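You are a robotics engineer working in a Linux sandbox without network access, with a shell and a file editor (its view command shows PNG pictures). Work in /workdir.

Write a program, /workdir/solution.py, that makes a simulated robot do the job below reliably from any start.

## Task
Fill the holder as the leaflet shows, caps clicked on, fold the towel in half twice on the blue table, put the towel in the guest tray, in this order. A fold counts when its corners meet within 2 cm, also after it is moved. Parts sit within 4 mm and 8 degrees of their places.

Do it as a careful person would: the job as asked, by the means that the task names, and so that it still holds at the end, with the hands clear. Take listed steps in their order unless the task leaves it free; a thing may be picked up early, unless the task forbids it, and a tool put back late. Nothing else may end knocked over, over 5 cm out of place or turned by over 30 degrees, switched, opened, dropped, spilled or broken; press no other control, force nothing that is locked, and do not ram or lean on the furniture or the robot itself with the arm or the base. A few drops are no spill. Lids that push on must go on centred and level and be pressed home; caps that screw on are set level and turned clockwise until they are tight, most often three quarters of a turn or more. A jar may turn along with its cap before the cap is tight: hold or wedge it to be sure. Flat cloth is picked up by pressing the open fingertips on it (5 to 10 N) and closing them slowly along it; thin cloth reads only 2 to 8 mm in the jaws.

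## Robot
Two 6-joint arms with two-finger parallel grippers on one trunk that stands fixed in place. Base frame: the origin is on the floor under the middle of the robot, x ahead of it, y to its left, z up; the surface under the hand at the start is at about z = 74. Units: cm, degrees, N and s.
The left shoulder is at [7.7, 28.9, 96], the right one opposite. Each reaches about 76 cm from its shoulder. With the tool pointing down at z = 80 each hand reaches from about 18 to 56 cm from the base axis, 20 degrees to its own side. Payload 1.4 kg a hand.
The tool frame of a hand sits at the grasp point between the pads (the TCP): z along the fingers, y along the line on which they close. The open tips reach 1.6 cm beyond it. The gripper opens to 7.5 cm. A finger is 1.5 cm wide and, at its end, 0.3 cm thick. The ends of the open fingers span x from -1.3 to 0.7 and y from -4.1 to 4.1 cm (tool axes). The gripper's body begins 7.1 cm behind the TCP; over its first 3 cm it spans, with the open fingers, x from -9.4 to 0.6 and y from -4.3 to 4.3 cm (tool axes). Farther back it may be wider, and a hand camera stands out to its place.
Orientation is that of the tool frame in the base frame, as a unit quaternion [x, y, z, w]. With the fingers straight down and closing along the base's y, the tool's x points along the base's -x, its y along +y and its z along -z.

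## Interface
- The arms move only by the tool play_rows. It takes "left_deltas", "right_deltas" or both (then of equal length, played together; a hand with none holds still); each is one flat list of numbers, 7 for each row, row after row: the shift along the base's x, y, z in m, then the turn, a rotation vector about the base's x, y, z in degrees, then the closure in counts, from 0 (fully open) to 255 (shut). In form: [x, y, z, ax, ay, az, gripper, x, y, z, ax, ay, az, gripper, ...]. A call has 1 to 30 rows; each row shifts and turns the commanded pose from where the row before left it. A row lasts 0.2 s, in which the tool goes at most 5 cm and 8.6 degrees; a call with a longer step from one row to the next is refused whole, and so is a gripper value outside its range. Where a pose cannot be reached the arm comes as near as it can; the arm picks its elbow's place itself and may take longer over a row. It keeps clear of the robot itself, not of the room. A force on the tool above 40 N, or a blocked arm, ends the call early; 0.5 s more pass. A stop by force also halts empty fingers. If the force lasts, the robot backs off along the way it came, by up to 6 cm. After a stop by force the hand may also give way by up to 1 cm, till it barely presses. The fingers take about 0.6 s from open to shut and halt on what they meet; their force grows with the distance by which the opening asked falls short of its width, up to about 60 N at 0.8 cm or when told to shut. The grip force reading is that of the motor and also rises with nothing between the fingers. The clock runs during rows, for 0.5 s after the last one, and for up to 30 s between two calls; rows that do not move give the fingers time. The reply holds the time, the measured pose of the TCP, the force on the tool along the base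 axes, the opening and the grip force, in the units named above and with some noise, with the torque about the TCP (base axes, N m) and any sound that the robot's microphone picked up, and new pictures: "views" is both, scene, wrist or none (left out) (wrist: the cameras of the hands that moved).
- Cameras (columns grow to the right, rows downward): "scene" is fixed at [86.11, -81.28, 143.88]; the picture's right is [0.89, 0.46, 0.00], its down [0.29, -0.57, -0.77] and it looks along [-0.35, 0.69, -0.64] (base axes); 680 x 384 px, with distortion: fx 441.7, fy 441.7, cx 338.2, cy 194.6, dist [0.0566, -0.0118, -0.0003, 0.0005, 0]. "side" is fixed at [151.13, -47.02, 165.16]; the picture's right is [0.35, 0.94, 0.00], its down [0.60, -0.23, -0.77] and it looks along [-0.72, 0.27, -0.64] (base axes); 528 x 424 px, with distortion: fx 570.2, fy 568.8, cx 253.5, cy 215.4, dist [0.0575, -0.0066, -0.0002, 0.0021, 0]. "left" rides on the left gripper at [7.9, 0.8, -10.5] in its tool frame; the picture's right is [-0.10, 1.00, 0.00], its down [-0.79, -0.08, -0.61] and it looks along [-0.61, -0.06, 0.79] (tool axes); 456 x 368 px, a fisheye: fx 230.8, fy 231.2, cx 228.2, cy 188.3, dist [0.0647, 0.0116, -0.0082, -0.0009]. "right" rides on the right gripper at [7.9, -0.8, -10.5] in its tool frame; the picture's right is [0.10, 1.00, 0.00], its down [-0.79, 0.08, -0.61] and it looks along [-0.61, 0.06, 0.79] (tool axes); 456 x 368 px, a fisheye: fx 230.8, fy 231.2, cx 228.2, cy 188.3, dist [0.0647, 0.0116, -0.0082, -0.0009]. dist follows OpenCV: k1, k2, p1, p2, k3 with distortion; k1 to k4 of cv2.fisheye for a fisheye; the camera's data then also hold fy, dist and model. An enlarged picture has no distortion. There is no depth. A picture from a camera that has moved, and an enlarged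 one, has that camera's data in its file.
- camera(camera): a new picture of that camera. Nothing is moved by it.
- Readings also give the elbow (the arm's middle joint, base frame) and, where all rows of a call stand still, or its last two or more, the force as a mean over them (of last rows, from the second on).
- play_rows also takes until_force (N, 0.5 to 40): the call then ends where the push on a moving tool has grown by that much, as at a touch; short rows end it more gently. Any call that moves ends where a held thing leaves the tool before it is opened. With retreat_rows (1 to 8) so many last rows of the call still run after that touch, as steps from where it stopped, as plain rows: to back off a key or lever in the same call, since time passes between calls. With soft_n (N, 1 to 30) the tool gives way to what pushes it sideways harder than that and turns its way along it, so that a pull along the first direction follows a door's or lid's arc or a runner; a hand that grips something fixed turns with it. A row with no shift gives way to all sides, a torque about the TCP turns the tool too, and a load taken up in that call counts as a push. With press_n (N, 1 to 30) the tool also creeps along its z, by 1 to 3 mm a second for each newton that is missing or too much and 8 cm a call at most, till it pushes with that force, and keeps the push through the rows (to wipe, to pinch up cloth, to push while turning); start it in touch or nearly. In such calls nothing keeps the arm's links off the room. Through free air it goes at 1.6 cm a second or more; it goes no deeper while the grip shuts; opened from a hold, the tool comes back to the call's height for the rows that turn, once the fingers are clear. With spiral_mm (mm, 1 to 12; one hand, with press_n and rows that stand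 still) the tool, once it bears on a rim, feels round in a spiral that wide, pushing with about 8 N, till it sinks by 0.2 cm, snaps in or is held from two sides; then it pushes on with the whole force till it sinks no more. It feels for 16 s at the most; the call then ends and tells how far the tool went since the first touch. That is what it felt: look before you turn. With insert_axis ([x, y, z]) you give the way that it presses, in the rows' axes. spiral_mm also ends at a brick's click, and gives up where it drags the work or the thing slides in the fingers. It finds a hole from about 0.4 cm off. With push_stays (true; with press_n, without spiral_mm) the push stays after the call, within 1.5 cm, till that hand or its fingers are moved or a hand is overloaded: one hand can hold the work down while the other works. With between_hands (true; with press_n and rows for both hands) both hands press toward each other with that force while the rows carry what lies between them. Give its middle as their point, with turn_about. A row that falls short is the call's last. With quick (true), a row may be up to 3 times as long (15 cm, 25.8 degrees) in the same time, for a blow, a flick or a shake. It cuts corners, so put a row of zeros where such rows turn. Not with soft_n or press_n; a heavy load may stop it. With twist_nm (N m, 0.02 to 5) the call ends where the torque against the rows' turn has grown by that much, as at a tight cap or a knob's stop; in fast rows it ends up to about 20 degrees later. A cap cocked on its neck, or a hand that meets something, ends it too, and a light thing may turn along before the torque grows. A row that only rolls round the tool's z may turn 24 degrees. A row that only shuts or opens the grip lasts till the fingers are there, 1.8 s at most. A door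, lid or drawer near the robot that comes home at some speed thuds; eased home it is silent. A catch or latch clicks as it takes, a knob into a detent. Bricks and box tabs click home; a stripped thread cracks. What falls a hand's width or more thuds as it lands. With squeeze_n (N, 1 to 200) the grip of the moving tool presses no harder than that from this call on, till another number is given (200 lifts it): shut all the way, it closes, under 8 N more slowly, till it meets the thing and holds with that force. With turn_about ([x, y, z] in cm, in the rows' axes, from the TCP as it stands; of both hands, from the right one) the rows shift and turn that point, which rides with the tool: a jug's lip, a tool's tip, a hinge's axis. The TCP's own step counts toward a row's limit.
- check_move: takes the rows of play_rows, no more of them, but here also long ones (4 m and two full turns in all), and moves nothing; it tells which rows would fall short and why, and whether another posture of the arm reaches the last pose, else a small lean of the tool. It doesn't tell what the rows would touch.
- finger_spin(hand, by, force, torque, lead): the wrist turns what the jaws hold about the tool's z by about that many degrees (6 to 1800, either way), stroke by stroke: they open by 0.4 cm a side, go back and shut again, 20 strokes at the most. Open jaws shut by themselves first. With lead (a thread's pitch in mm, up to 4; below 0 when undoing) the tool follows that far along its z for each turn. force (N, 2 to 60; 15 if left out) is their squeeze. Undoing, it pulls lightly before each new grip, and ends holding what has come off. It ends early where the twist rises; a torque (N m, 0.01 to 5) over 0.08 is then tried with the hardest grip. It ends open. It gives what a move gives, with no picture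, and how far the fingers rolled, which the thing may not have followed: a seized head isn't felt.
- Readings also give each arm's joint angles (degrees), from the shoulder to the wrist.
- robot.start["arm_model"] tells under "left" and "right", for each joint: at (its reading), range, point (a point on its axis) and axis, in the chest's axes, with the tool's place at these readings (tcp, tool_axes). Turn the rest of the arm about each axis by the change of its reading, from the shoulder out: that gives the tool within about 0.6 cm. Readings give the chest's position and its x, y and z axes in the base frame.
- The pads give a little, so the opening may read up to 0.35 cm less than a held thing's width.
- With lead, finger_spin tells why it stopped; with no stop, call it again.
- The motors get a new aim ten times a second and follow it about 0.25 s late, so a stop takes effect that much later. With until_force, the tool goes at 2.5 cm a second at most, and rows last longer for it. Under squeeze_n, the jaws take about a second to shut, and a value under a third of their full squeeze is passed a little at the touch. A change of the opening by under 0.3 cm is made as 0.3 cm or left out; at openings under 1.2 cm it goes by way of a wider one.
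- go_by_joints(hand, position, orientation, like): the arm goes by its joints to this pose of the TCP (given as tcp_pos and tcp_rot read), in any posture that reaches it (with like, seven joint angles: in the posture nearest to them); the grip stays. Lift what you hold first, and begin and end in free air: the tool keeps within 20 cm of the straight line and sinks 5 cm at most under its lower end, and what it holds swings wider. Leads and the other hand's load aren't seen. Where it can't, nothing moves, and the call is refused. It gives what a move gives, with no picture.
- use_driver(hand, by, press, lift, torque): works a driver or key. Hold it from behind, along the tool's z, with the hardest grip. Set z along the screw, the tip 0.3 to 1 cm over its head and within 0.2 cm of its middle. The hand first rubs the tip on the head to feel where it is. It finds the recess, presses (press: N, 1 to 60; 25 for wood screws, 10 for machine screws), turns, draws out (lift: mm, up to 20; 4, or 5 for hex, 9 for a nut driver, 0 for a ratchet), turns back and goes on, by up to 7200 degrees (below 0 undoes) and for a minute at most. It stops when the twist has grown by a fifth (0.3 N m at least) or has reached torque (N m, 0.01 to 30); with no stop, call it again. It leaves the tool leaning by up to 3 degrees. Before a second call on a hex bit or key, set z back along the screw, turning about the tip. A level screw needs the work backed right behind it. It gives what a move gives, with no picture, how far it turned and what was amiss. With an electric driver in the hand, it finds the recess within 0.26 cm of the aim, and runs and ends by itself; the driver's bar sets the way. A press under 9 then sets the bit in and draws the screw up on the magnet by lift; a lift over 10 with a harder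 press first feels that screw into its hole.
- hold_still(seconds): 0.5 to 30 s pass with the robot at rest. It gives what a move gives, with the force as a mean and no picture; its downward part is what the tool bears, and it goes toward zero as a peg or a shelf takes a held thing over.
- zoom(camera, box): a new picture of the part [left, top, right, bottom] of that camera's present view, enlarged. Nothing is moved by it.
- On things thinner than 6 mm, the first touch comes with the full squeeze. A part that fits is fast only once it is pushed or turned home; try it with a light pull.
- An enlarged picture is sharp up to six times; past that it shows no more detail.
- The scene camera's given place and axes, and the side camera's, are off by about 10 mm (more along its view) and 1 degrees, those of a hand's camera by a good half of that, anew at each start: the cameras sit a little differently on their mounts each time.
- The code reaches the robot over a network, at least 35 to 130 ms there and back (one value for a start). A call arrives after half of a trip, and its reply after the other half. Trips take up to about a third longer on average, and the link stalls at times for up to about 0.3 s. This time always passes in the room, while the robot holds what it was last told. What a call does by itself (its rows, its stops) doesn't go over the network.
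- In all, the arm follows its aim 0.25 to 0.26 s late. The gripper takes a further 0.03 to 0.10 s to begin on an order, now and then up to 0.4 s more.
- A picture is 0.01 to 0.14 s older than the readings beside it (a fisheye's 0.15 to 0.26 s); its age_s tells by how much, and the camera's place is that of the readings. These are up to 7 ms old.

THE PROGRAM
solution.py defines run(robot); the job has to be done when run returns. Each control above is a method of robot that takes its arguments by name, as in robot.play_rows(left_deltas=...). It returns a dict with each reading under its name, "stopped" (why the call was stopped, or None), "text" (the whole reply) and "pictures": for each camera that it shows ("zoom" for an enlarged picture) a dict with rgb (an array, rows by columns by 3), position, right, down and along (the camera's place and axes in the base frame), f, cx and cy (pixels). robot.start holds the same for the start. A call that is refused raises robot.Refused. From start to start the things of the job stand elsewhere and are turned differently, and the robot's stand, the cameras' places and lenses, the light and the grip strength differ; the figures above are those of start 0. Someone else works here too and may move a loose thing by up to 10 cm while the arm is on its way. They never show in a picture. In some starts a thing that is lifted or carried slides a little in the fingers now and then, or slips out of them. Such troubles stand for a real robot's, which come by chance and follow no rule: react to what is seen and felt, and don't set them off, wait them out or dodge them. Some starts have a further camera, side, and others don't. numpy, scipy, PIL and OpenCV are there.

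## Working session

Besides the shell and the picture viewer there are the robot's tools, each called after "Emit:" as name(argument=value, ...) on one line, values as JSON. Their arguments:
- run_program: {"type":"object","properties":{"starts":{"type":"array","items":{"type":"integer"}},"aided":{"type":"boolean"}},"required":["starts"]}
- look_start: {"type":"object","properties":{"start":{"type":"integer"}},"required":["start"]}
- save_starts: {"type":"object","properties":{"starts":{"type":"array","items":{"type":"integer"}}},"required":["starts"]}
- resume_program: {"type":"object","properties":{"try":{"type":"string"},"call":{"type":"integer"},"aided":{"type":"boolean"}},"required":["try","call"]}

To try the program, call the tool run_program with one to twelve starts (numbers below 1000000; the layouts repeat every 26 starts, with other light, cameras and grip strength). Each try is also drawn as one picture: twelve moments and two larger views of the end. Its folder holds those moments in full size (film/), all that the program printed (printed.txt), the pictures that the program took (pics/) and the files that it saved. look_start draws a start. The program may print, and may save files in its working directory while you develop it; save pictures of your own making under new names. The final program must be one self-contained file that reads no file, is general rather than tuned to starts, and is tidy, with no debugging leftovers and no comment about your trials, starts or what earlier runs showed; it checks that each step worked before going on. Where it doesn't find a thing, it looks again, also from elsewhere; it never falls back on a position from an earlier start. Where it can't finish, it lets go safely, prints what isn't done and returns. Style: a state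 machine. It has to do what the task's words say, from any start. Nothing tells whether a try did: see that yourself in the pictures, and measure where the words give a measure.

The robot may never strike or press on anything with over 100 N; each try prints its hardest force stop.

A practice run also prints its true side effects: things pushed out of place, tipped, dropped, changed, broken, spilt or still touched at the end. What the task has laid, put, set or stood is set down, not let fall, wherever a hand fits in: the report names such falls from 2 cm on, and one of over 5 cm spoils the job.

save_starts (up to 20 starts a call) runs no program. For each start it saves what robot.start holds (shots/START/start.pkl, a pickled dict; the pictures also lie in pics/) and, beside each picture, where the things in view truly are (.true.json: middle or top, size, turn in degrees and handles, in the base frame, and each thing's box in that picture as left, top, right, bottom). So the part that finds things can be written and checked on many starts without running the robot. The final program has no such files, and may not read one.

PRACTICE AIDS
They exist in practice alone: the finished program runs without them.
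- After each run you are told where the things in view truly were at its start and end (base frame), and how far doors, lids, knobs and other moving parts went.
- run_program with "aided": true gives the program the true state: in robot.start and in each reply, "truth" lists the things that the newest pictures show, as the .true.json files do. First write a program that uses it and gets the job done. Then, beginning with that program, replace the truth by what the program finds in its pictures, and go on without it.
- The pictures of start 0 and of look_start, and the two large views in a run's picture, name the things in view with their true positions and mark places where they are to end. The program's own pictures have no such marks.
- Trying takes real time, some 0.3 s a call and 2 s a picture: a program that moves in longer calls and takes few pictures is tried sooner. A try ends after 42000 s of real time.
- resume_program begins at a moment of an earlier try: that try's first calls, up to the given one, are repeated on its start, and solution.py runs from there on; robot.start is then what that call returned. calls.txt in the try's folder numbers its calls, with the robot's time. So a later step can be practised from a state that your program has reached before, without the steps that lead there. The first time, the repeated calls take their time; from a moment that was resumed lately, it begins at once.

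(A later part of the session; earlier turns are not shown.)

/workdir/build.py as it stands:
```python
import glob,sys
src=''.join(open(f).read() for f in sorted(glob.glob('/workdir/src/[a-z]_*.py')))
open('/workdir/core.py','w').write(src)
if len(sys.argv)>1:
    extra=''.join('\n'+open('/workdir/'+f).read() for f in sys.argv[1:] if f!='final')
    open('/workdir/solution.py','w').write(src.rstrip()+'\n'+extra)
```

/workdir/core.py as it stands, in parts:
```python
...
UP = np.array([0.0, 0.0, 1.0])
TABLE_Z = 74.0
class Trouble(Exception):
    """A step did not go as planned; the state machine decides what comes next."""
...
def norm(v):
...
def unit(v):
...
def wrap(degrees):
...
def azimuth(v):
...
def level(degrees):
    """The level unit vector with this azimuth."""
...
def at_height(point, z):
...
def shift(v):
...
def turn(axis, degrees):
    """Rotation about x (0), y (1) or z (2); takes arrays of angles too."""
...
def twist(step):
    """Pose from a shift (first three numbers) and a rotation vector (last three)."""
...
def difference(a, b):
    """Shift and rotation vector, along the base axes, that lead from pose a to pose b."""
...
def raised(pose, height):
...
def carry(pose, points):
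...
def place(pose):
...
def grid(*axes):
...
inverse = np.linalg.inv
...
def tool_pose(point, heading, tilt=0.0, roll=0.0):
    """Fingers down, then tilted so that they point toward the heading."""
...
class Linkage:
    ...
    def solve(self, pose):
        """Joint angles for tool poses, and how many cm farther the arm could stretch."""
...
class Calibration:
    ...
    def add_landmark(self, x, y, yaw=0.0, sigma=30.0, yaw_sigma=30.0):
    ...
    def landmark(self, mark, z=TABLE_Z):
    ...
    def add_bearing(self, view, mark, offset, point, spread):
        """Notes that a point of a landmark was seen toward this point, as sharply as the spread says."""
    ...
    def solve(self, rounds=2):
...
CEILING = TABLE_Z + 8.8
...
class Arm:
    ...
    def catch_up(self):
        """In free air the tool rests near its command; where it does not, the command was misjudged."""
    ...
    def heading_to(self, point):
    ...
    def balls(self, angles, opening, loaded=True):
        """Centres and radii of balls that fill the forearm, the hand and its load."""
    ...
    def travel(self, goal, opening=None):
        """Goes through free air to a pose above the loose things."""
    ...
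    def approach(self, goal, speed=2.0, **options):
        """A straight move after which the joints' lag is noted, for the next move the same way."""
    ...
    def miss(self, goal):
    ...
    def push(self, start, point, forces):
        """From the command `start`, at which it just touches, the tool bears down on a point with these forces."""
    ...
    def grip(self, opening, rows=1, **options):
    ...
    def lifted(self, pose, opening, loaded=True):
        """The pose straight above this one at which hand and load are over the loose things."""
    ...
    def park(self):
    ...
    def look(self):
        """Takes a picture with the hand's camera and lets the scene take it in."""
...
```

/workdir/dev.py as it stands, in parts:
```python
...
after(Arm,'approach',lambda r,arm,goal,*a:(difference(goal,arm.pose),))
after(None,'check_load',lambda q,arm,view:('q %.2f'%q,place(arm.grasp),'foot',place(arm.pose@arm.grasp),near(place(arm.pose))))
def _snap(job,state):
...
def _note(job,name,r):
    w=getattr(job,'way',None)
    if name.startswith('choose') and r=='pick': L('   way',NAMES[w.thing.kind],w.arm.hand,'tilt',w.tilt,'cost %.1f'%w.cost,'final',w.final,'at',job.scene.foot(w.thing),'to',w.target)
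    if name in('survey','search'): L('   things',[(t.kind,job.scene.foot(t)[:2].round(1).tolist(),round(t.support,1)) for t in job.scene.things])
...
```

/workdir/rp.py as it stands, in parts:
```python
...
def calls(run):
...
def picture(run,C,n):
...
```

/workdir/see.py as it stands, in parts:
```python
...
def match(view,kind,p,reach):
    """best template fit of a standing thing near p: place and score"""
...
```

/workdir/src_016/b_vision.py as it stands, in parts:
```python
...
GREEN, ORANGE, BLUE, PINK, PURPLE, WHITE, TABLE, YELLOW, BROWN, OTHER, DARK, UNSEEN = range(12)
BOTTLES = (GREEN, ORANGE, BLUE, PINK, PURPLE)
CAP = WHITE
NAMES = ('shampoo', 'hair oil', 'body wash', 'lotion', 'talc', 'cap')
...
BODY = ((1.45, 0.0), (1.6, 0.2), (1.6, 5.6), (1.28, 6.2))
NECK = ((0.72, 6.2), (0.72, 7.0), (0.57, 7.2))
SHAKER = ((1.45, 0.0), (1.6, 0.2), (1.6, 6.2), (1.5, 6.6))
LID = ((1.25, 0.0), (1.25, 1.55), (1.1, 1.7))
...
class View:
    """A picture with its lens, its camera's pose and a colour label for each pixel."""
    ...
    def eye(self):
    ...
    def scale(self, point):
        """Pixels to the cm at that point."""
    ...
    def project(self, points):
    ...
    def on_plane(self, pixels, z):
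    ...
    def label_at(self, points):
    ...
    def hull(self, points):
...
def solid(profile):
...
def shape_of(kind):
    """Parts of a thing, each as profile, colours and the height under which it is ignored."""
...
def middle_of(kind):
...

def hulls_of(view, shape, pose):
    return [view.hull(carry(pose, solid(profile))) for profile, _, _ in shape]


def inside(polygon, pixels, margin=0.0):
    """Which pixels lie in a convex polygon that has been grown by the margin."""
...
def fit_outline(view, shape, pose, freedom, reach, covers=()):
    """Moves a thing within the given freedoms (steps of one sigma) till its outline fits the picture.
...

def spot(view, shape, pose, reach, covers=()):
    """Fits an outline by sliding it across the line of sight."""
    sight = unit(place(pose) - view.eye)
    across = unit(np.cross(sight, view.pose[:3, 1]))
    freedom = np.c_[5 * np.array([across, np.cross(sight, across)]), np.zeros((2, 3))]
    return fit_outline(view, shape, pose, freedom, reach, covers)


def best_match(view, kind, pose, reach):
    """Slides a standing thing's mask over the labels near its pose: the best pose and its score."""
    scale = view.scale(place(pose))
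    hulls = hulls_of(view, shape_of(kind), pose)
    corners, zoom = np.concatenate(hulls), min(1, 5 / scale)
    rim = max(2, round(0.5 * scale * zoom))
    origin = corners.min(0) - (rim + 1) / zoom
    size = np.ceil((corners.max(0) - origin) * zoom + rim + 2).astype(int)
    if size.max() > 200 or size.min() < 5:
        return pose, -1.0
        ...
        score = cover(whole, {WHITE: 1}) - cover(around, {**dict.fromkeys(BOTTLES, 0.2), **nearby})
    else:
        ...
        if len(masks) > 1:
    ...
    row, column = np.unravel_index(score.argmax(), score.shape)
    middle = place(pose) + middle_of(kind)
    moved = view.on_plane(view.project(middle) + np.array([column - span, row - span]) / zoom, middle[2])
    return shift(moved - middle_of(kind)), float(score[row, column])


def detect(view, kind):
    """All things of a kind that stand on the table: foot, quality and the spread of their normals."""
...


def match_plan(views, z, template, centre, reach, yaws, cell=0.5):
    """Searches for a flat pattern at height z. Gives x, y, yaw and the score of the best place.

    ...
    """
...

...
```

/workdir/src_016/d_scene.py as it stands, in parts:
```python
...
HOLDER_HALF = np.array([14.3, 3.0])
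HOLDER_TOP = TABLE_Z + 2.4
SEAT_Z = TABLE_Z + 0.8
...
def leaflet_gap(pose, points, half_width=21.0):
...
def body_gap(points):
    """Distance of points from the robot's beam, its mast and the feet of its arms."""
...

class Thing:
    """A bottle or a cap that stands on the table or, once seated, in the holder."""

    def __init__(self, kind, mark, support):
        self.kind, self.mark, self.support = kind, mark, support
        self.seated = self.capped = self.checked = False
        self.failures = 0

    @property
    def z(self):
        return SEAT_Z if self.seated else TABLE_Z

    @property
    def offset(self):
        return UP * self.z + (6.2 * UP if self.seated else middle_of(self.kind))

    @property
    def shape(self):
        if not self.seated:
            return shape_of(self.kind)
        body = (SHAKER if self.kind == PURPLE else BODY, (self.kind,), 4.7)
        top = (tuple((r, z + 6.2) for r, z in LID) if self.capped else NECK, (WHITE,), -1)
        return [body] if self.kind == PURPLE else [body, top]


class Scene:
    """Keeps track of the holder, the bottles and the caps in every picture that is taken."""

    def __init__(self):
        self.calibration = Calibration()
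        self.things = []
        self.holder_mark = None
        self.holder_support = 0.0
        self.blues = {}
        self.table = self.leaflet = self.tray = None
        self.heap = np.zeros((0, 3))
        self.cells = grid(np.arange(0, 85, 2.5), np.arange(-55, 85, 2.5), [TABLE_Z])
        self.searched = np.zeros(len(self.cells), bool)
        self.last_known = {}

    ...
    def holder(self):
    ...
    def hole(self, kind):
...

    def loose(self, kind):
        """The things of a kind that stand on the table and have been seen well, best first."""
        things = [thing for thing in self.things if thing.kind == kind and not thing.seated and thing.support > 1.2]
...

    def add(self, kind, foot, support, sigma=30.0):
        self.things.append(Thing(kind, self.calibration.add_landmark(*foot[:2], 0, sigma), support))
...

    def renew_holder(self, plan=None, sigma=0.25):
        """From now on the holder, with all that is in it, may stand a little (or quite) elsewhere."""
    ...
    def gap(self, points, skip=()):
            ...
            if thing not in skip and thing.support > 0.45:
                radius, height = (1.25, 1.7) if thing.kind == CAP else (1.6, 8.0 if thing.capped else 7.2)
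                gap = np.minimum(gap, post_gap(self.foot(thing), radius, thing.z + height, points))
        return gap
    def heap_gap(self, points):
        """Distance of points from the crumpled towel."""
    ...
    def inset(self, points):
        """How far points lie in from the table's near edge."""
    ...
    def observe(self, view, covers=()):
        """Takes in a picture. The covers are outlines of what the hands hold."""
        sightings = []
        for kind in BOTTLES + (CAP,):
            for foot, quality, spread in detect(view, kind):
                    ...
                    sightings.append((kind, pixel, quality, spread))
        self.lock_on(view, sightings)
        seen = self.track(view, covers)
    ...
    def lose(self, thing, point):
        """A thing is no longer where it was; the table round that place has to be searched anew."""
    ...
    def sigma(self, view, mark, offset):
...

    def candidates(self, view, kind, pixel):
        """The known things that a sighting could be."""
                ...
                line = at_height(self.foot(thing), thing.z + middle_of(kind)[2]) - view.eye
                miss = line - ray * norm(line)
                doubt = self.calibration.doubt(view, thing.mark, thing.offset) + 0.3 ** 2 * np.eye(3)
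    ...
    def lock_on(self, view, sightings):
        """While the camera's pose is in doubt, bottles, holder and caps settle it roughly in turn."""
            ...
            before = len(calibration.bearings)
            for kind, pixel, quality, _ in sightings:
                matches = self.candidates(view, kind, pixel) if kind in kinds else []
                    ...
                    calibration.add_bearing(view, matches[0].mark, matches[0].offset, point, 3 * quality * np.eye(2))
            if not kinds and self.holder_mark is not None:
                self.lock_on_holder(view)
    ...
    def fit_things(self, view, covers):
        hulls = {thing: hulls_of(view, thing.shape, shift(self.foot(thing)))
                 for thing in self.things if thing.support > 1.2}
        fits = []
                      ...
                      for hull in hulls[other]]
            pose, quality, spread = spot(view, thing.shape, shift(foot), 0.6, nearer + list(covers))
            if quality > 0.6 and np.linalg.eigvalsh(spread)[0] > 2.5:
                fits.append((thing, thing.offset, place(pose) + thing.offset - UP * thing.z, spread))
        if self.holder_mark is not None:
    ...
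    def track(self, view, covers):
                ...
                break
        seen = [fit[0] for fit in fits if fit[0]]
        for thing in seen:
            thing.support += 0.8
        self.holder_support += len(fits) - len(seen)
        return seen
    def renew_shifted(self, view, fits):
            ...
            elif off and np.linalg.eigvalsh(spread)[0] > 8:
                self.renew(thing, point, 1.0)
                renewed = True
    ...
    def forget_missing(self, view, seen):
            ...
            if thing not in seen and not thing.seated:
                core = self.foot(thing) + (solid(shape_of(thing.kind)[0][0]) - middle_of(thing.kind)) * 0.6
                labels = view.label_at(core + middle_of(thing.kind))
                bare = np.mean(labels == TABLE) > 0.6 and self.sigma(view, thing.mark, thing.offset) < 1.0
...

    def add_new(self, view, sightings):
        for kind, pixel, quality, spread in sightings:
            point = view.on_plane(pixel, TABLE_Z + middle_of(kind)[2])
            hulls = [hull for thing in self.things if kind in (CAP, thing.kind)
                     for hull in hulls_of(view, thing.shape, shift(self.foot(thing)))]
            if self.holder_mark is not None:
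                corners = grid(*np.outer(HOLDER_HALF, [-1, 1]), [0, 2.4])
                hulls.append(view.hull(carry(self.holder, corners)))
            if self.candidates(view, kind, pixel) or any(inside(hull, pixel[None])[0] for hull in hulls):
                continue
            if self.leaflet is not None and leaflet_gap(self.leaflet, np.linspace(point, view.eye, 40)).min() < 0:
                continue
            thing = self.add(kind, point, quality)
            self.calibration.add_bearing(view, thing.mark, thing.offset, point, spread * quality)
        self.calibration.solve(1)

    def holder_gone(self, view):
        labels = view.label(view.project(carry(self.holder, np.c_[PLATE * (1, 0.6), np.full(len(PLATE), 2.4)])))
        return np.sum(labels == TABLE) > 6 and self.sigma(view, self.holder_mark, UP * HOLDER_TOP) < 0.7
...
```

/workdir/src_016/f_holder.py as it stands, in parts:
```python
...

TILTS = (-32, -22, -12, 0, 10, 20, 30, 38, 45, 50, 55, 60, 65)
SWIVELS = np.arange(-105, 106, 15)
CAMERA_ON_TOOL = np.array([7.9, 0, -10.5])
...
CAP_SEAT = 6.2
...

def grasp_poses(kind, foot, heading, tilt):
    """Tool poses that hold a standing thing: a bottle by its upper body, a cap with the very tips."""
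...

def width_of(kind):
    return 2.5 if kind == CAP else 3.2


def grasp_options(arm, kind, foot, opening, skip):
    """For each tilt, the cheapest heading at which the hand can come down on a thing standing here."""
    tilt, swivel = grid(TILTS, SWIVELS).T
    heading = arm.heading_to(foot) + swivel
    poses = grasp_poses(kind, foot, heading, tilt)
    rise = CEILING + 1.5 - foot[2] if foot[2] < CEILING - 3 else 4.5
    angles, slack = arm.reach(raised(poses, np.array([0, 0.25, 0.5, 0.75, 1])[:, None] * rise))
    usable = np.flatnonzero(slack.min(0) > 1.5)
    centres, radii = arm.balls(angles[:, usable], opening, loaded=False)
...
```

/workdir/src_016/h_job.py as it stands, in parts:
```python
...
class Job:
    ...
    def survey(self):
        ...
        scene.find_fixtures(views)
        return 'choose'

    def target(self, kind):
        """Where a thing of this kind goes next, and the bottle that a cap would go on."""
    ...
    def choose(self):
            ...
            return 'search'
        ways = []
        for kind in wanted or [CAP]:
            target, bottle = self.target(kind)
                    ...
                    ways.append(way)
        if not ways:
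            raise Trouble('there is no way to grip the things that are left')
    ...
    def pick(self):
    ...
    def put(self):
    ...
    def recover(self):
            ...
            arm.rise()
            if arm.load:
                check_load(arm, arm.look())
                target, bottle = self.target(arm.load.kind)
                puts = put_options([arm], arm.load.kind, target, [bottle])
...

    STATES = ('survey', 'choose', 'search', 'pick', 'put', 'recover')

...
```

View /workdir/v/a.png

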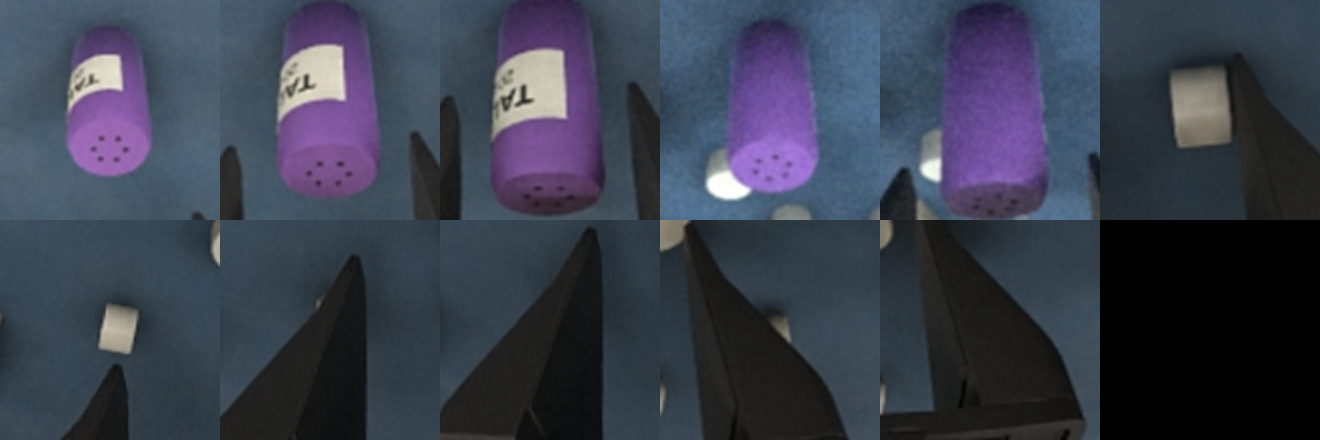

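```bash
cd /workdir && cat > ed.py <<'E'
def sub(f,a,b,n=1):
    f='/workdir/src/'+f if '/' not in f else f
    s=open(f).read(); assert s.count(a)>=1,(f,a); assert n!=1 or s.count(a)==1,('many',a); open(f,'w').write(s.replace(a,b))
def cut(f,start,end,new):
    """replace from the text start up to (not including) the text end"""
    f='/workdir/src/'+f
    s=open(f).read(); i=s.index(start); j=len(s) if end is None else s.index(end,i+1); open(f,'w').write(s[:i]+new+s[j:])
E
python - <<'E'
from ed import *
f='b_vision.py'
sub(f,'''def hulls_of(view''','''def width_of(kind):
    return 2.5 if kind == CAP else 3.2


def resting(kind, foot, heading=0.0, attitude=0.0):
    """The pose of a thing over this point, tipped toward the heading by the attitude (0: it stands)."""
    middle, angle = middle_of(kind), np.radians(attitude)
    height = middle[2] * abs(np.cos(angle)) + width_of(kind) / 2 * abs(np.sin(angle))
    return raised(shift(foot), height) @ turn(2, heading) @ turn(1, attitude) @ shift(-middle)


def hulls_of(view''')
sub(f,'''def spot(view, shape, pose, reach, covers=()):
    """Fits an outline by sliding it across the line of sight."""
    sight = unit(place(pose) - view.eye)
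    across = unit(np.cross(sight, view.pose[:3, 1]))
    freedom = np.c_[5 * np.array([across, np.cross(sight, across)]), np.zeros((2, 3))]
''','''def spot(view, shape, pose, reach, covers=()):
    """Fits an outline by sliding it across the line of sight; a thing that lies is turned as well."""
    sight = unit(place(pose) - view.eye)
    across = unit(np.cross(sight, view.pose[:3, 1]))
    freedom = np.c_[5 * np.array([across, np.cross(sight, across)]), np.zeros((2, 3))]
    if abs(pose[2, 2]) < 0.5:
        freedom = np.r_[freedom, [[0, 0, 0, 0, 0, 15]]]
''')
sub(f,'''"""Slides a standing thing's mask''','''"""Slides a thing's mask''')
sub(f,'''    middle = place(pose) + middle_of(kind)
    moved = view.on_plane(view.project(middle) + np.array([column - span, row - span]) / zoom, middle[2])
    return shift(moved - middle_of(kind)), float(score[row, column])''','''    middle = carry(pose, middle_of(kind))
    moved = view.on_plane(view.project(middle) + np.array([column - span, row - span]) / zoom, middle[2])
    return shift(moved - middle) @ pose, float(score[row, column])''')
cut(f,'def detect(view','def match_plan','''class Sighting:
    """A thing found in a picture, refined from a rough pose with the score of its mask."""

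    def __init__(self, view, kind, pose, score):
        self.kind, self.height = kind, carry(pose, middle_of(kind))[2]
        pose, self.fit, self.spread = spot(view, shape_of(kind), pose, 0.5)
        self.pixel, self.quality = view.project(carry(pose, middle_of(kind))), self.fit * score
        self.heading, self.attitude = (azimuth(pose[:3, 2]), 90) if pose[2, 2] < 0.5 else (0, 0)

    def point(self, view):
        return view.on_plane(self.pixel, self.height)


def detect(view, kind, fallen=False):
    """All things of a kind that stand on the table or, if they may have fallen, lie there."""
    _, _, stats, centres = cv2.connectedComponentsWithStats((view.labels == kind).astype(np.uint8))
    found, reach = [], 1.2 if kind == CAP else 3
    for area, centre in zip(stats[1:, 4], centres[1:]):
        if area < 8 or view.ray(centre)[2] > -0.12:
            continue
        point = view.on_plane(centre, TABLE_Z + middle_of(kind)[2])
        if norm(point[:2] - (25, 0)) > 85 or not 1.5 < area / view.scale(point) ** 2 < (14 if kind == CAP else 70):
            continue
        matches = [best_match(view, kind, shift(at_height(point, TABLE_Z)), reach)]
        if fallen and view.scale(point) > 4:
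            foot = at_height(view.on_plane(centre, TABLE_Z + width_of(kind) / 2), TABLE_Z)
            lying = [best_match(view, kind, resting(kind, foot, heading, 90), reach) for heading in range(0, 360, 15)]
            matches += sorted(lying, key=lambda match: -match[1])[:4]
        sightings = [Sighting(view, kind, pose, score) for pose, score in matches if score > 0.42]
        found += [sighting for sighting in sightings if sighting.fit > 0.4]
    found.sort(key=lambda sighting: sighting.attitude / 2000 - sighting.quality)
    apart = 2 if kind == CAP else 4
    return [sighting for index, sighting in enumerate(found)
            if all(norm(sighting.point(view) - better.point(view)) > apart for better in found[:index])]


''')
f='d_scene.py'
cut(f,'class Thing:','class Scene:','''class Thing:
    """A bottle or a cap that rests on the table or, once seated, stands in the holder."""

    def __init__(self, kind, mark, support, attitude):
        self.kind, self.mark, self.support, self.attitude = kind, mark, support, attitude
        self.seated = self.capped = self.checked = False
        self.failures = 0

    @property
    def z(self):
        return SEAT_Z if self.seated else TABLE_Z

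    @property
    def local(self):
        """Its pose in the axes of its landmark."""
        return resting(self.kind, UP * self.z, 0, self.attitude)

    @property
    def offset(self):
        """The point of its landmark by which it is followed."""
        return carry(self.local, 6.2 * UP if self.seated else middle_of(self.kind))

    @property
    def size(self):
        """Radius and height of a post that encloses it."""
        if self.attitude == 90:
            return (1.5, 2.5) if self.kind == CAP else (3.8, 3.2)
        return (1.25, 1.7) if self.kind == CAP else (1.6, 8.0 if self.capped else 7.2)

    @property
    def shape(self):
        if not self.seated:
            return shape_of(self.kind)
        body = (SHAKER if self.kind == PURPLE else BODY, (self.kind,), 4.7)
        top = (tuple((r, z + 6.2) for r, z in LID) if self.capped else NECK, (WHITE,), -1)
        return [body] if self.kind == PURPLE else [body, top]


''')
sub(f,'''    def loose(self, kind):
        """The things of a kind that stand on''','''    def heading(self, thing):
        return self.calibration.values[thing.mark][2]

    def pose(self, thing):
        return self.calibration.landmark(thing.mark, 0) @ thing.local

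    def loose(self, kind):
        """The things of a kind that rest on''')
cut(f,'    def add(self','    def renew_holder','''    def add(self, kind, foot, support, sigma=30.0, heading=0.0, attitude=0):
        if attitude == -90:
            heading, attitude = heading + 180, 90
        self.things.append(Thing(kind, self.calibration.add_landmark(*foot[:2], heading, sigma, 10), support, attitude))
        return self.things[-1]

    def renew(self, thing, foot, sigma):
        thing.mark = self.calibration.add_landmark(*foot[:2], self.heading(thing), sigma, 10)

''')
sub(f,'''                radius, height = (1.25, 1.7) if thing.kind == CAP else (1.6, 8.0 if thing.capped else 7.2)
''','''                radius, height = thing.size
''')
cut(f,'        sightings = []\n        for kind in BOTTLES + (CAP,)','        self.lock_on(view','''        sightings = [sighting for kind in BOTTLES + (CAP,) for sighting in detect(view, kind, kind in self.last_known)
                     if not any(inside(hull, sighting.pixel[None], 2)[0] for hull in covers)]
''')
cut(f,'    def candidates(','                miss = line','''    def candidates(self, view, sighting):
        """The known things that a sighting could be."""
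        ray, matches = view.ray(sighting.pixel), []
        for thing in self.things:
            if thing.kind == sighting.kind and thing.attitude % 180 == sighting.attitude:
                line = carry(self.pose(thing), middle_of(thing.kind)) - view.eye
''')
cut(f,'            for kind, pixel, quality, _ in sightings:','            if not kinds and','''            for sighting in sightings:
                matches = self.candidates(view, sighting) if sighting.kind in kinds else []
                for thing in matches if len(matches) == 1 else []:
                    if not thing.seated and self.sigma(view, thing.mark, thing.offset) > 0.25:
                        spread = 3 * sighting.quality * np.eye(2)
                        calibration.add_bearing(view, thing.mark, thing.offset, sighting.point(view), spread)
''')
sub(f,'''hulls_of(view, thing.shape, shift(self.foot(thing)))
                 for thing''','''hulls_of(view, thing.shape, self.pose(thing))
                 for thing''')
sub(f,'''spot(view, thing.shape, shift(foot), 0.6, nearer + list(covers))
            if quality > 0.6 and np.linalg.eigvalsh(spread)[0] > 2.5:
                fits.append((thing, thing.offset, place(pose) + thing.offset - UP * thing.z, spread))''','''spot(view, thing.shape, self.pose(thing), 0.6, nearer + list(covers))
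            if quality > 0.6 and np.linalg.eigvalsh(spread)[0] > 2.5:
                for along in (-2, 2) if thing.attitude == 90 else (0,):
                    offset = thing.offset + (along, 0, 0)
                    fits.append((thing, offset, carry(pose @ inverse(thing.local), offset), spread))''')
sub(f,'''        seen = [fit[0] for fit in fits if fit[0]]
        for thing in seen:
            thing.support += 0.8
        self.holder_support += len(fits) - len(seen)''','''        seen = list(dict.fromkeys(fit[0] for fit in fits if fit[0]))
        for thing in seen:
            thing.support += 0.8
        self.holder_support += sum(fit[0] is None for fit in fits)''')
sub(f,"self.renew(thing, point, 1.0)","self.renew(thing, self.foot(thing), 1.0)")
sub(f,'''                core = self.foot(thing) + (solid(shape_of(thing.kind)[0][0]) - middle_of(thing.kind)) * 0.6
                labels = view.label_at(core + middle_of(thing.kind))''','''                core = solid(shape_of(thing.kind)[0][0]) * 0.6 + middle_of(thing.kind) * 0.4
                labels = view.label_at(carry(self.pose(thing), core))''')
cut(f,'    def add_new(','    def holder_gone','''    def add_new(self, view, sightings):
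        for sighting in sightings:
            kind, point = sighting.kind, sighting.point(view)
            rivals = [thing for thing in self.things if kind in (CAP, thing.kind)
                      and (thing.support > 1.2 or thing.kind != kind or thing.attitude == sighting.attitude)]
            hulls = [hull for thing in rivals for hull in hulls_of(view, thing.shape, self.pose(thing))]
            if self.holder_mark is not None:
                corners = grid(*np.outer(HOLDER_HALF, [-1, 1]), [0, 2.4])
                hulls.append(view.hull(carry(self.holder, corners)))
            if self.candidates(view, sighting) or any(inside(hull, sighting.pixel[None])[0] for hull in hulls):
                continue
            if self.leaflet is not None and leaflet_gap(self.leaflet, np.linspace(point, view.eye, 40)).min() < 0:
                continue
            thing = self.add(kind, point, sighting.quality, 30.0, sighting.heading, sighting.attitude)
            self.calibration.add_bearing(view, thing.mark, thing.offset, point, sighting.spread * sighting.quality)
        self.calibration.solve(1)

''')
f='f_holder.py'
sub(f,'''TILTS = (-32, -22, -12, 0, 10, 20, 30, 38, 45, 50, 55, 60, 65)
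''','''# The fingers' slant against a thing's own axis, and their tilt in the room that the table allows.
SLANTS = (-90, -46, -40, -32, -22, -12, 0, 10, 20, 30, 38, 45, 50, 55, 60, 65, 90)
TILT_RANGE = (-46, 65)
''')
cut(f,'def grasp_poses(',None,'''def grasp_on(kind, slant):
    """The tool's pose in a thing's axes: a bottle is held by its upper body, a cap with the very tips."""
    sine, cosine = np.sin(np.radians(slant)), np.cos(np.radians(slant))
    if kind == CAP:
        height, back = 0.4 + 0.65 * abs(sine) + 1.6 * cosine, 0.9 * sine
    else:
        height, back = np.where(abs(slant) > 47, 4.9, 4.3), 0.55 * sine
    return tool_pose(np.stack([-back, 0 * back, height], -1), 0, slant)


def stances(arm, foot, attitude, heading=None):
    """Headings and attitudes under which a thing can be gripped; a thing yet to be laid points away."""
    around = arm.heading_to(foot) + SWIVELS
    if attitude != 90:
        return grid(around, [attitude])
    if heading is None:
        return np.r_[grid(around[abs(SWIVELS) < 80], [90]), grid(around[abs(SWIVELS) > 100], [-90])]
    return np.array([[heading, 90], [heading + 180, -90]])


def grasp_options(arms, kind, foot, margin, skip, attitude=0, heading=None):
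    """For each hand and slant, the cheapest stance in which the hand can come down on a thing here."""
    options = {}
    for arm in arms:
        choices = np.array([(slant, *stance) for slant in SLANTS for stance in stances(arm, foot, attitude, heading)
                            if TILT_RANGE[0] <= wrap(slant - stance[1]) <= TILT_RANGE[1]])
        slant, headings, attitudes = choices.T
        poses = resting(kind, foot, headings, attitudes) @ grasp_on(kind, slant)
        rise = CEILING + 1.5 - foot[2] if foot[2] < CEILING - 3 else 4.5
        angles, slack = arm.reach(raised(poses, np.linspace(0, 1, 5)[:, None] * rise))
        usable = np.flatnonzero(slack.min(0) > 1.5)
        centres, radii = arm.balls(angles[:, usable], width_of(kind) + margin, loaded=False)
        things = np.minimum(arm.scene.gap(centres, skip), centres[..., 2] - TABLE_Z + 9 * (radii < 1.3)) - radii
        things, body = things.min((0, 2), initial=9), (body_gap(centres) - radii).min((0, 2), initial=9)
        towel = (arm.scene.heap_gap(centres[0]) - radii).min(-1, initial=9)
        costs = (1.5 / np.clip(things, 0.1, 2.5) + 0.5 / np.clip(body, 0.1, 2) + 0.8 * np.clip(1 - towel, 0, 4)
                 + 6 / np.minimum(slack.min(0)[usable], 12) + abs(wrap(slant - attitudes)[usable] - 5) / 25
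                 + abs(wrap(headings[usable] - arm.heading_to(foot))) / 90)
        for index in np.argsort(-costs):
            if things[index] > 0.3 and body[index] > 0.2:
                options[arm, slant[usable[index]]] = (costs[index], choices[usable[index], 1:])
    return options


class Carry:
    """One way to take a thing from where it rests to a target: hand, slant and both stances."""

    def __init__(self, thing, key, pick, target, put, final):
        self.thing, (self.arm, self.slant), self.target, self.final = thing, key, target, final
        self.cost, self.pick, self.put = pick[0] + put[0], pick[1], put[1]
        self.setbacks = 0


def pick_options(arms, thing):
    scene = arms[0].scene
    return grasp_options(arms, thing.kind, scene.foot(thing), 2.4, [thing], thing.attitude, scene.heading(thing))


def cheapest_carry(thing, picks, target, puts, final=False):
    carries = [Carry(thing, key, picks[key], target, puts[key], final) for key in picks if key in puts]
    return min(carries, key=lambda way: way.cost, default=None)


def relay(arms, thing, picks, puts=None, attitude=0):
    """A carry to a free place on the table; with `puts`, one from which another grasp reaches the goal."""
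    scene = arms[0].scene
    spots = grid(np.arange(24, 66, 3), np.arange(-30, 60, 3), [TABLE_Z])
    room = np.minimum(scene.gap(spots + UP, [thing]), scene.heap_gap(spots + UP)) - 2.5 * (attitude == 90)
    free = (room > 3.5) & (scene.inset(spots) > 5)
    awkward = -2 * np.minimum(room, 7)
    for options in (picks, puts) if puts else (picks,):
        usual = [abs(norm(spots[:, :2] - arm.linkage.base[:2]) - (34 if attitude else 42 + 0.3 * slant))
                 for arm, slant in options if attitude or abs(slant) < 90]
        awkward = awkward + np.maximum(np.min(usual or [0], 0), 6)
    best, tried = None, []
    for target in spots[free][np.argsort(awkward[free])]:
        if all(norm(target - other) > 4 for other in tried):
            tried.append(target)
            there = grasp_options(arms, thing.kind, target, 2.4, [thing], attitude)
            way = cheapest_carry(thing, picks, target, there)
            onward = cheapest_carry(thing, there, None, puts) if puts else way
            if way and onward and (best is None or way.cost + onward.cost < best.cost):
                way.cost += onward.cost
                best = way
        if len(tried) >= (8 if best else 30):
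            break
    return best


def plan_carry(arms, thing, target, bottle):
    """The best next carry of a thing toward its target: straight there, or by way of the table."""
    picks, puts = pick_options(arms, thing), grasp_options(arms, thing.kind, target, 1.0, [thing, bottle])
    if not picks or not puts:
        return None
    way = cheapest_carry(thing, picks, target, puts, True)
    if way is None or way.cost > 14:
        other = relay(arms, thing, picks, puts)
        way = other if way is None or (other and other.cost < way.cost - 2) else way
    if way is None and thing.attitude:
        way = relay(arms, thing, picks) or relay(arms, thing, picks, None, 90)
    return way


def pick_up(way):
    """Comes down on a thing, looking on the way, grips it and lifts it."""
    arm, thing, scene = way.arm, way.thing, way.arm.scene
    opening, planned, lay = width_of(thing.kind) + 2.4, scene.foot(thing), scene.heading(thing)
    nominal = grasp_on(thing.kind, way.slant)

    def grasp():
        turned = wrap(scene.heading(thing) - lay) * (thing.attitude == 90)
        if thing not in scene.things or norm(scene.foot(thing) - planned) > 1.5 or abs(turned) > 20:
            raise Trouble(f'the {NAMES[thing.kind]} has been moved')
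        return resting(thing.kind, scene.foot(thing), way.pick[0] + turned, way.pick[1]) @ nominal

    arm.other.park()
    arm.travel(arm.lifted(grasp(), opening), opening)
    seen = arm.look().seen
    arm.approach(raised(grasp(), 3.5 if thing.attitude else 2.0))
    if thing not in seen + arm.look().seen:
        scene.lose(thing, planned)
    arm.approach(grasp(), 1.0)
    arm.look()
    if norm(arm.miss(grasp())) > 0.25:
        arm.approach(grasp())
    arm.grip(0, squeeze_n=30)
    if abs(arm.gap - width_of(thing.kind) + 0.15) > 0.5:
        gap = arm.gap
        arm.grip(opening)
        scene.lose(thing, planned)
        raise Trouble(f'the fingers closed to {gap} cm on the {NAMES[thing.kind]}')
    error = difference(np.eye(4), inverse(arm.pose) @ grasp())
    arm.load, arm.grasp = thing, twist(error * (1, 0, 1, 0, 1, 0)) @ inverse(nominal)
    scene.things.remove(thing)
    arm.rise()
    check_load(arm)


def check_load(arm):
    """Looks whether the held thing is still there and whether it has slid down between the fingers."""
    kind, view = arm.load.kind, arm.look()
    if arm.gap < width_of(kind) - 0.9:
        raise Trouble(f'the {NAMES[kind]} has left the fingers')
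    held = arm.pose @ arm.grasp
    freedom = np.c_[[-UP, 0.02 * arm.pose[:3, 1]], np.zeros((2, 3))]
    fits = [fit_outline(view, shape_of(kind), raised(held, -slide), freedom, 0.5) for slide in (0, 0.6, 1.2)]
    pose, quality, spread = max(fits, key=lambda fit: np.linalg.eigvalsh(fit[2])[0])
    slide = held[2, 3] - pose[2, 3]
    if quality > 0.25 and np.linalg.eigvalsh(spread)[0] > 3 and abs(slide) > 0.25:
        arm.grasp = inverse(arm.pose) @ raised(held, -slide)
    return [(round(held[2, 3] - p[2, 3], 2), round(q, 2), round(np.linalg.eigvalsh(s)[0], 1)) for p, q, s in fits]


def let_go(arm, margin=1.0):
    arm.grip(width_of(arm.load.kind) + margin)
    arm.load = None


def load_foot(arm):
    return place(arm.pose @ arm.grasp)


def bring(way, target):
    """Carries the load over a target, which may change with each look. Gives the pose at an offset from it."""
    arm, planned = way.arm, target()

    def over(offset):
        if norm(target() - planned) > 2:
            raise Trouble('the holder has been moved')
        return resting(arm.load.kind, target() + offset, *way.put) @ inverse(arm.grasp)

    arm.travel(arm.lifted(over(3.5 * UP), arm.gap))
    check_load(arm)
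    return over


def set_down(way):
    arm, kind = way.arm, way.thing.kind
    over = bring(way, lambda: way.target)
    arm.approach(over(1.5 * UP))
    arm.line(over(-0.4 * UP), 0.5, until_force=5)
    middle = carry(arm.pose @ arm.grasp, middle_of(kind))
    arm.scene.add(kind, middle, 1.3, 1.0, *way.put).failures = way.thing.failures
    let_go(arm, 2.4)
    arm.rise()
    arm.look()


def fit_in(way, target, depth):
    """Lowers the load into (or over) an opening of this depth; where it meets the rim, it tries beside."""
    arm, scene = way.arm, way.arm.scene
    over = bring(way, target)
    for attempt, (ahead, aside) in enumerate(((0, 0), (0, 0), (0.3, 0), (-0.3, 0), (0, 0.3), (0, -0.3))):
        beside = level(way.put[0]) * ahead + level(way.put[0] + 90) * aside
        arm.line(over((depth + 2.6) * UP))
        arm.catch_up()
        arm.approach(over(beside + (depth + 1.5) * UP), 1.0)
        arm.look()
        arm.approach(over(beside + (depth + 0.45) * UP), 0.7)
        if norm(arm.miss(over(beside))[:2]) > 0.17:
            arm.approach(over(beside + (depth + 0.2) * UP), 0.7)
        for _ in range(3):
            before = load_foot(arm)[2]
            arm.line(over(beside - 0.2 * UP), 0.5, until_force=5)
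            if load_foot(arm)[2] < target()[2] + 0.45:
                scene.renew_holder()
                return
            if load_foot(arm)[2] > min(before - 0.1, target()[2] + depth - 0.35):
                break
        scene.renew_holder()
        if attempt == 0:
            arm.line(arm.lifted(over((depth + 2.6) * UP), arm.gap))
            check_load(arm)
    raise Trouble(f'the {NAMES[arm.load.kind]} does not go into its place')


def seat_bottle(way):
    arm, scene, kind = way.arm, way.arm.scene, way.thing.kind
    fit_in(way, lambda: scene.hole(kind), HOLDER_TOP - SEAT_Z)
    scene.add(kind, scene.hole(kind), 2.0, 0.15).seated = True
    let_go(arm)
    arm.rise()
    arm.look()


def press_cap(way, bottle):
    """Sets the cap over the neck and bears down on it, harder and harder, till it snaps."""
    arm, scene, snaps = way.arm, way.arm.scene, way.arm.link.snaps
    fit_in(way, lambda: scene.foot(bottle) + CAP_SEAT * UP, 1.0)
    touching, foot, force = arm.read_pose, load_foot(arm), 0
    while force < 34 and arm.link.snaps == snaps and norm(load_foot(arm) - foot) < 0.9:
        harder = force + (10 if force == 0 else 5)
        arm.push(touching, foot, (force, harder))
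        force = harder
    arm.push(touching, foot, (force, 0))
    scene.renew_holder()
    bottle.capped = arm.link.snaps > snaps
    if not bottle.capped:
        raise Trouble(f'the cap does not snap onto the {NAMES[bottle.kind]}')
    let_go(arm)
    arm.rise()
    arm.look()
''')
f='h_job.py'
cut(f,'        ways = []\n','        if not ways','''        ways = [plan_carry(self.arms, thing, *self.target(kind)) for kind in wanted or [CAP] for thing in scene.loose(kind)]
        ways = [way for way in ways if way]
''')
cut(f,"            if arm.load:\n                check_load","        return 'choose'\n\n    STATES",'''            if arm.load:
                return 'replan'
''')
sub(f,"    STATES = ('survey', 'choose', 'search', 'pick', 'put', 'recover')",'''    def replan(self):
        """The hand still holds its load: it tries once more, then sets the thing down to grip it anew."""
        way, arm = self.way, self.way.arm
        check_load(arm)
        target, bottle = self.target(arm.load.kind)
        held = {(arm, way.slant): (0, way.pick)}
        again = cheapest_carry(way.thing, held, target, grasp_options([arm], arm.load.kind, target, 1.0, [bottle]), True)
        if again is None or way.setbacks:
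            again = relay([arm], way.thing, held) or relay([arm], way.thing, held, None, 90) or again
        if again is None:
            raise Trouble(f'there is no place for the {NAMES[arm.load.kind]}')
        self.way, again.setbacks = again, way.setbacks + 1
        return 'put'

    STATES = ('survey', 'choose', 'search', 'pick', 'put', 'recover', 'replan')''')
sub('/workdir/dev.py',"lambda q,arm,view:('q %.2f'%q,","lambda q,arm:(q,")
sub('/workdir/dev.py',"'tilt',w.tilt,","'slant',w.slant,w.pick,w.put,")
E
cat > s5.py <<'E'
from rp import *
import time
run='016_start0'; C=calls(run)
for n in (127,129,131):
    cam,p=picture(run,C,n); v=View(p); t=time.time()
    print(n,[(s.point(v),round(s.fit,2),round(s.quality,2),round(s.heading),s.attitude) for s in detect(v,GREEN,True)],time.time()-t)
    print('   ',[(s.point(v)[:2],round(s.fit,2),round(s.quality,2),round(s.heading),s.attitude) for s in detect(v,CAP,True)],time.time()-t)
print([ (t['centre'],t['yaw']) for t in C[129][2]['truth'] if 'shampoo' in t['name']])
run='016_start4'; C=calls(run)
for n in (194,197):
    cam,p=picture(run,C,n); v=View(p)
    print('   ',[(s.point(v)[:2],round(s.fit,2),round(s.quality,2),round(s.heading),s.attitude) for s in detect(v,CAP,True)])
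    print([ (t['centre'],t['tilt']) for t in C[n][2]['truth'] if 'cap' in t['name']])
E
python build.py dev.py; python s5.py
```

```text
127 [(array([18.98, -1.  , 75.6 ]), 0.49, 0.22, -116, 90)] 0.06130504608154297
    [(array([47.59, -1.44]), 0.98, 0.83, 0, 0), (array([22.38,  9.5 ]), 1.0, 0.75, 0, 0), (array([32.76,  3.22]), 0.71, 0.63, 0, 0)] 0.20824289321899414
129 [] 0.10509443283081055
    [(array([33.64,  3.07]), 0.94, 0.83, 0, 0), (array([48.24, -1.46]), 0.85, 0.74, 0, 0), (array([23.48,  9.53]), 0.65, 0.47, 0, 0)] 0.27362990379333496
131 [(array([17.74, -0.48, 75.6 ]), 0.58, 0.27, -115, 90)] 0.06983089447021484
    [(array([45.38, -0.3 ]), 0.71, 0.64, -45, 90), (array([31.28,  3.79]), 0.62, 0.53, 0, 0), (array([33.22, 18.51]), 0.6, 0.52, 0, 0), (array([21.14,  9.88]), 0.56, 0.42, 0, 0)] 0.23184823989868164
[([19.3, -0.3, 75.5], -18.0)]
    [(array([23.79, 47.13]), 1.0, 0.94, 0, 0), (array([31.26, 49.01]), 0.83, 0.62, 139, 90)]
[([5.5, 45.2, 74.8], 0), ([24.7, 36.7, 74.8], 0), ([31.1, 49.3, 75.3], 90), ([23.6, 46.9, 74.8], 0)]
    [(array([23.29, 47.32]), 0.94, 0.84, 0, 0), (array([30.76, 49.4 ]), 0.81, 0.69, 142, 90), (array([24.19, 37.1 ]), 0.5, 0.24, 0, 0)]
[([5.5, 45.2, 74.8], 0), ([24.7, 36.7, 74.8], 0), ([31.2, 49.3, 75.3], 90), ([23.6, 46.9, 74.8], 0)]
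```

```bash
cd /workdir && python - <<'E'
from ed import *
f='b_vision.py'
sub(f,"sighting.attitude / 2000","sighting.attitude / 900")
sub(f,"if fallen and view.scale(point) > 4:","if fallen and view.scale(point) * width_of(kind) > (16 if kind == CAP else 12):")
sub(f,"for pose, score in matches if score > 0.42]","for pose, score in matches if score > (0.3 if fallen else 0.42)]")
E
python build.py dev.py
```

```text
(no output)
```

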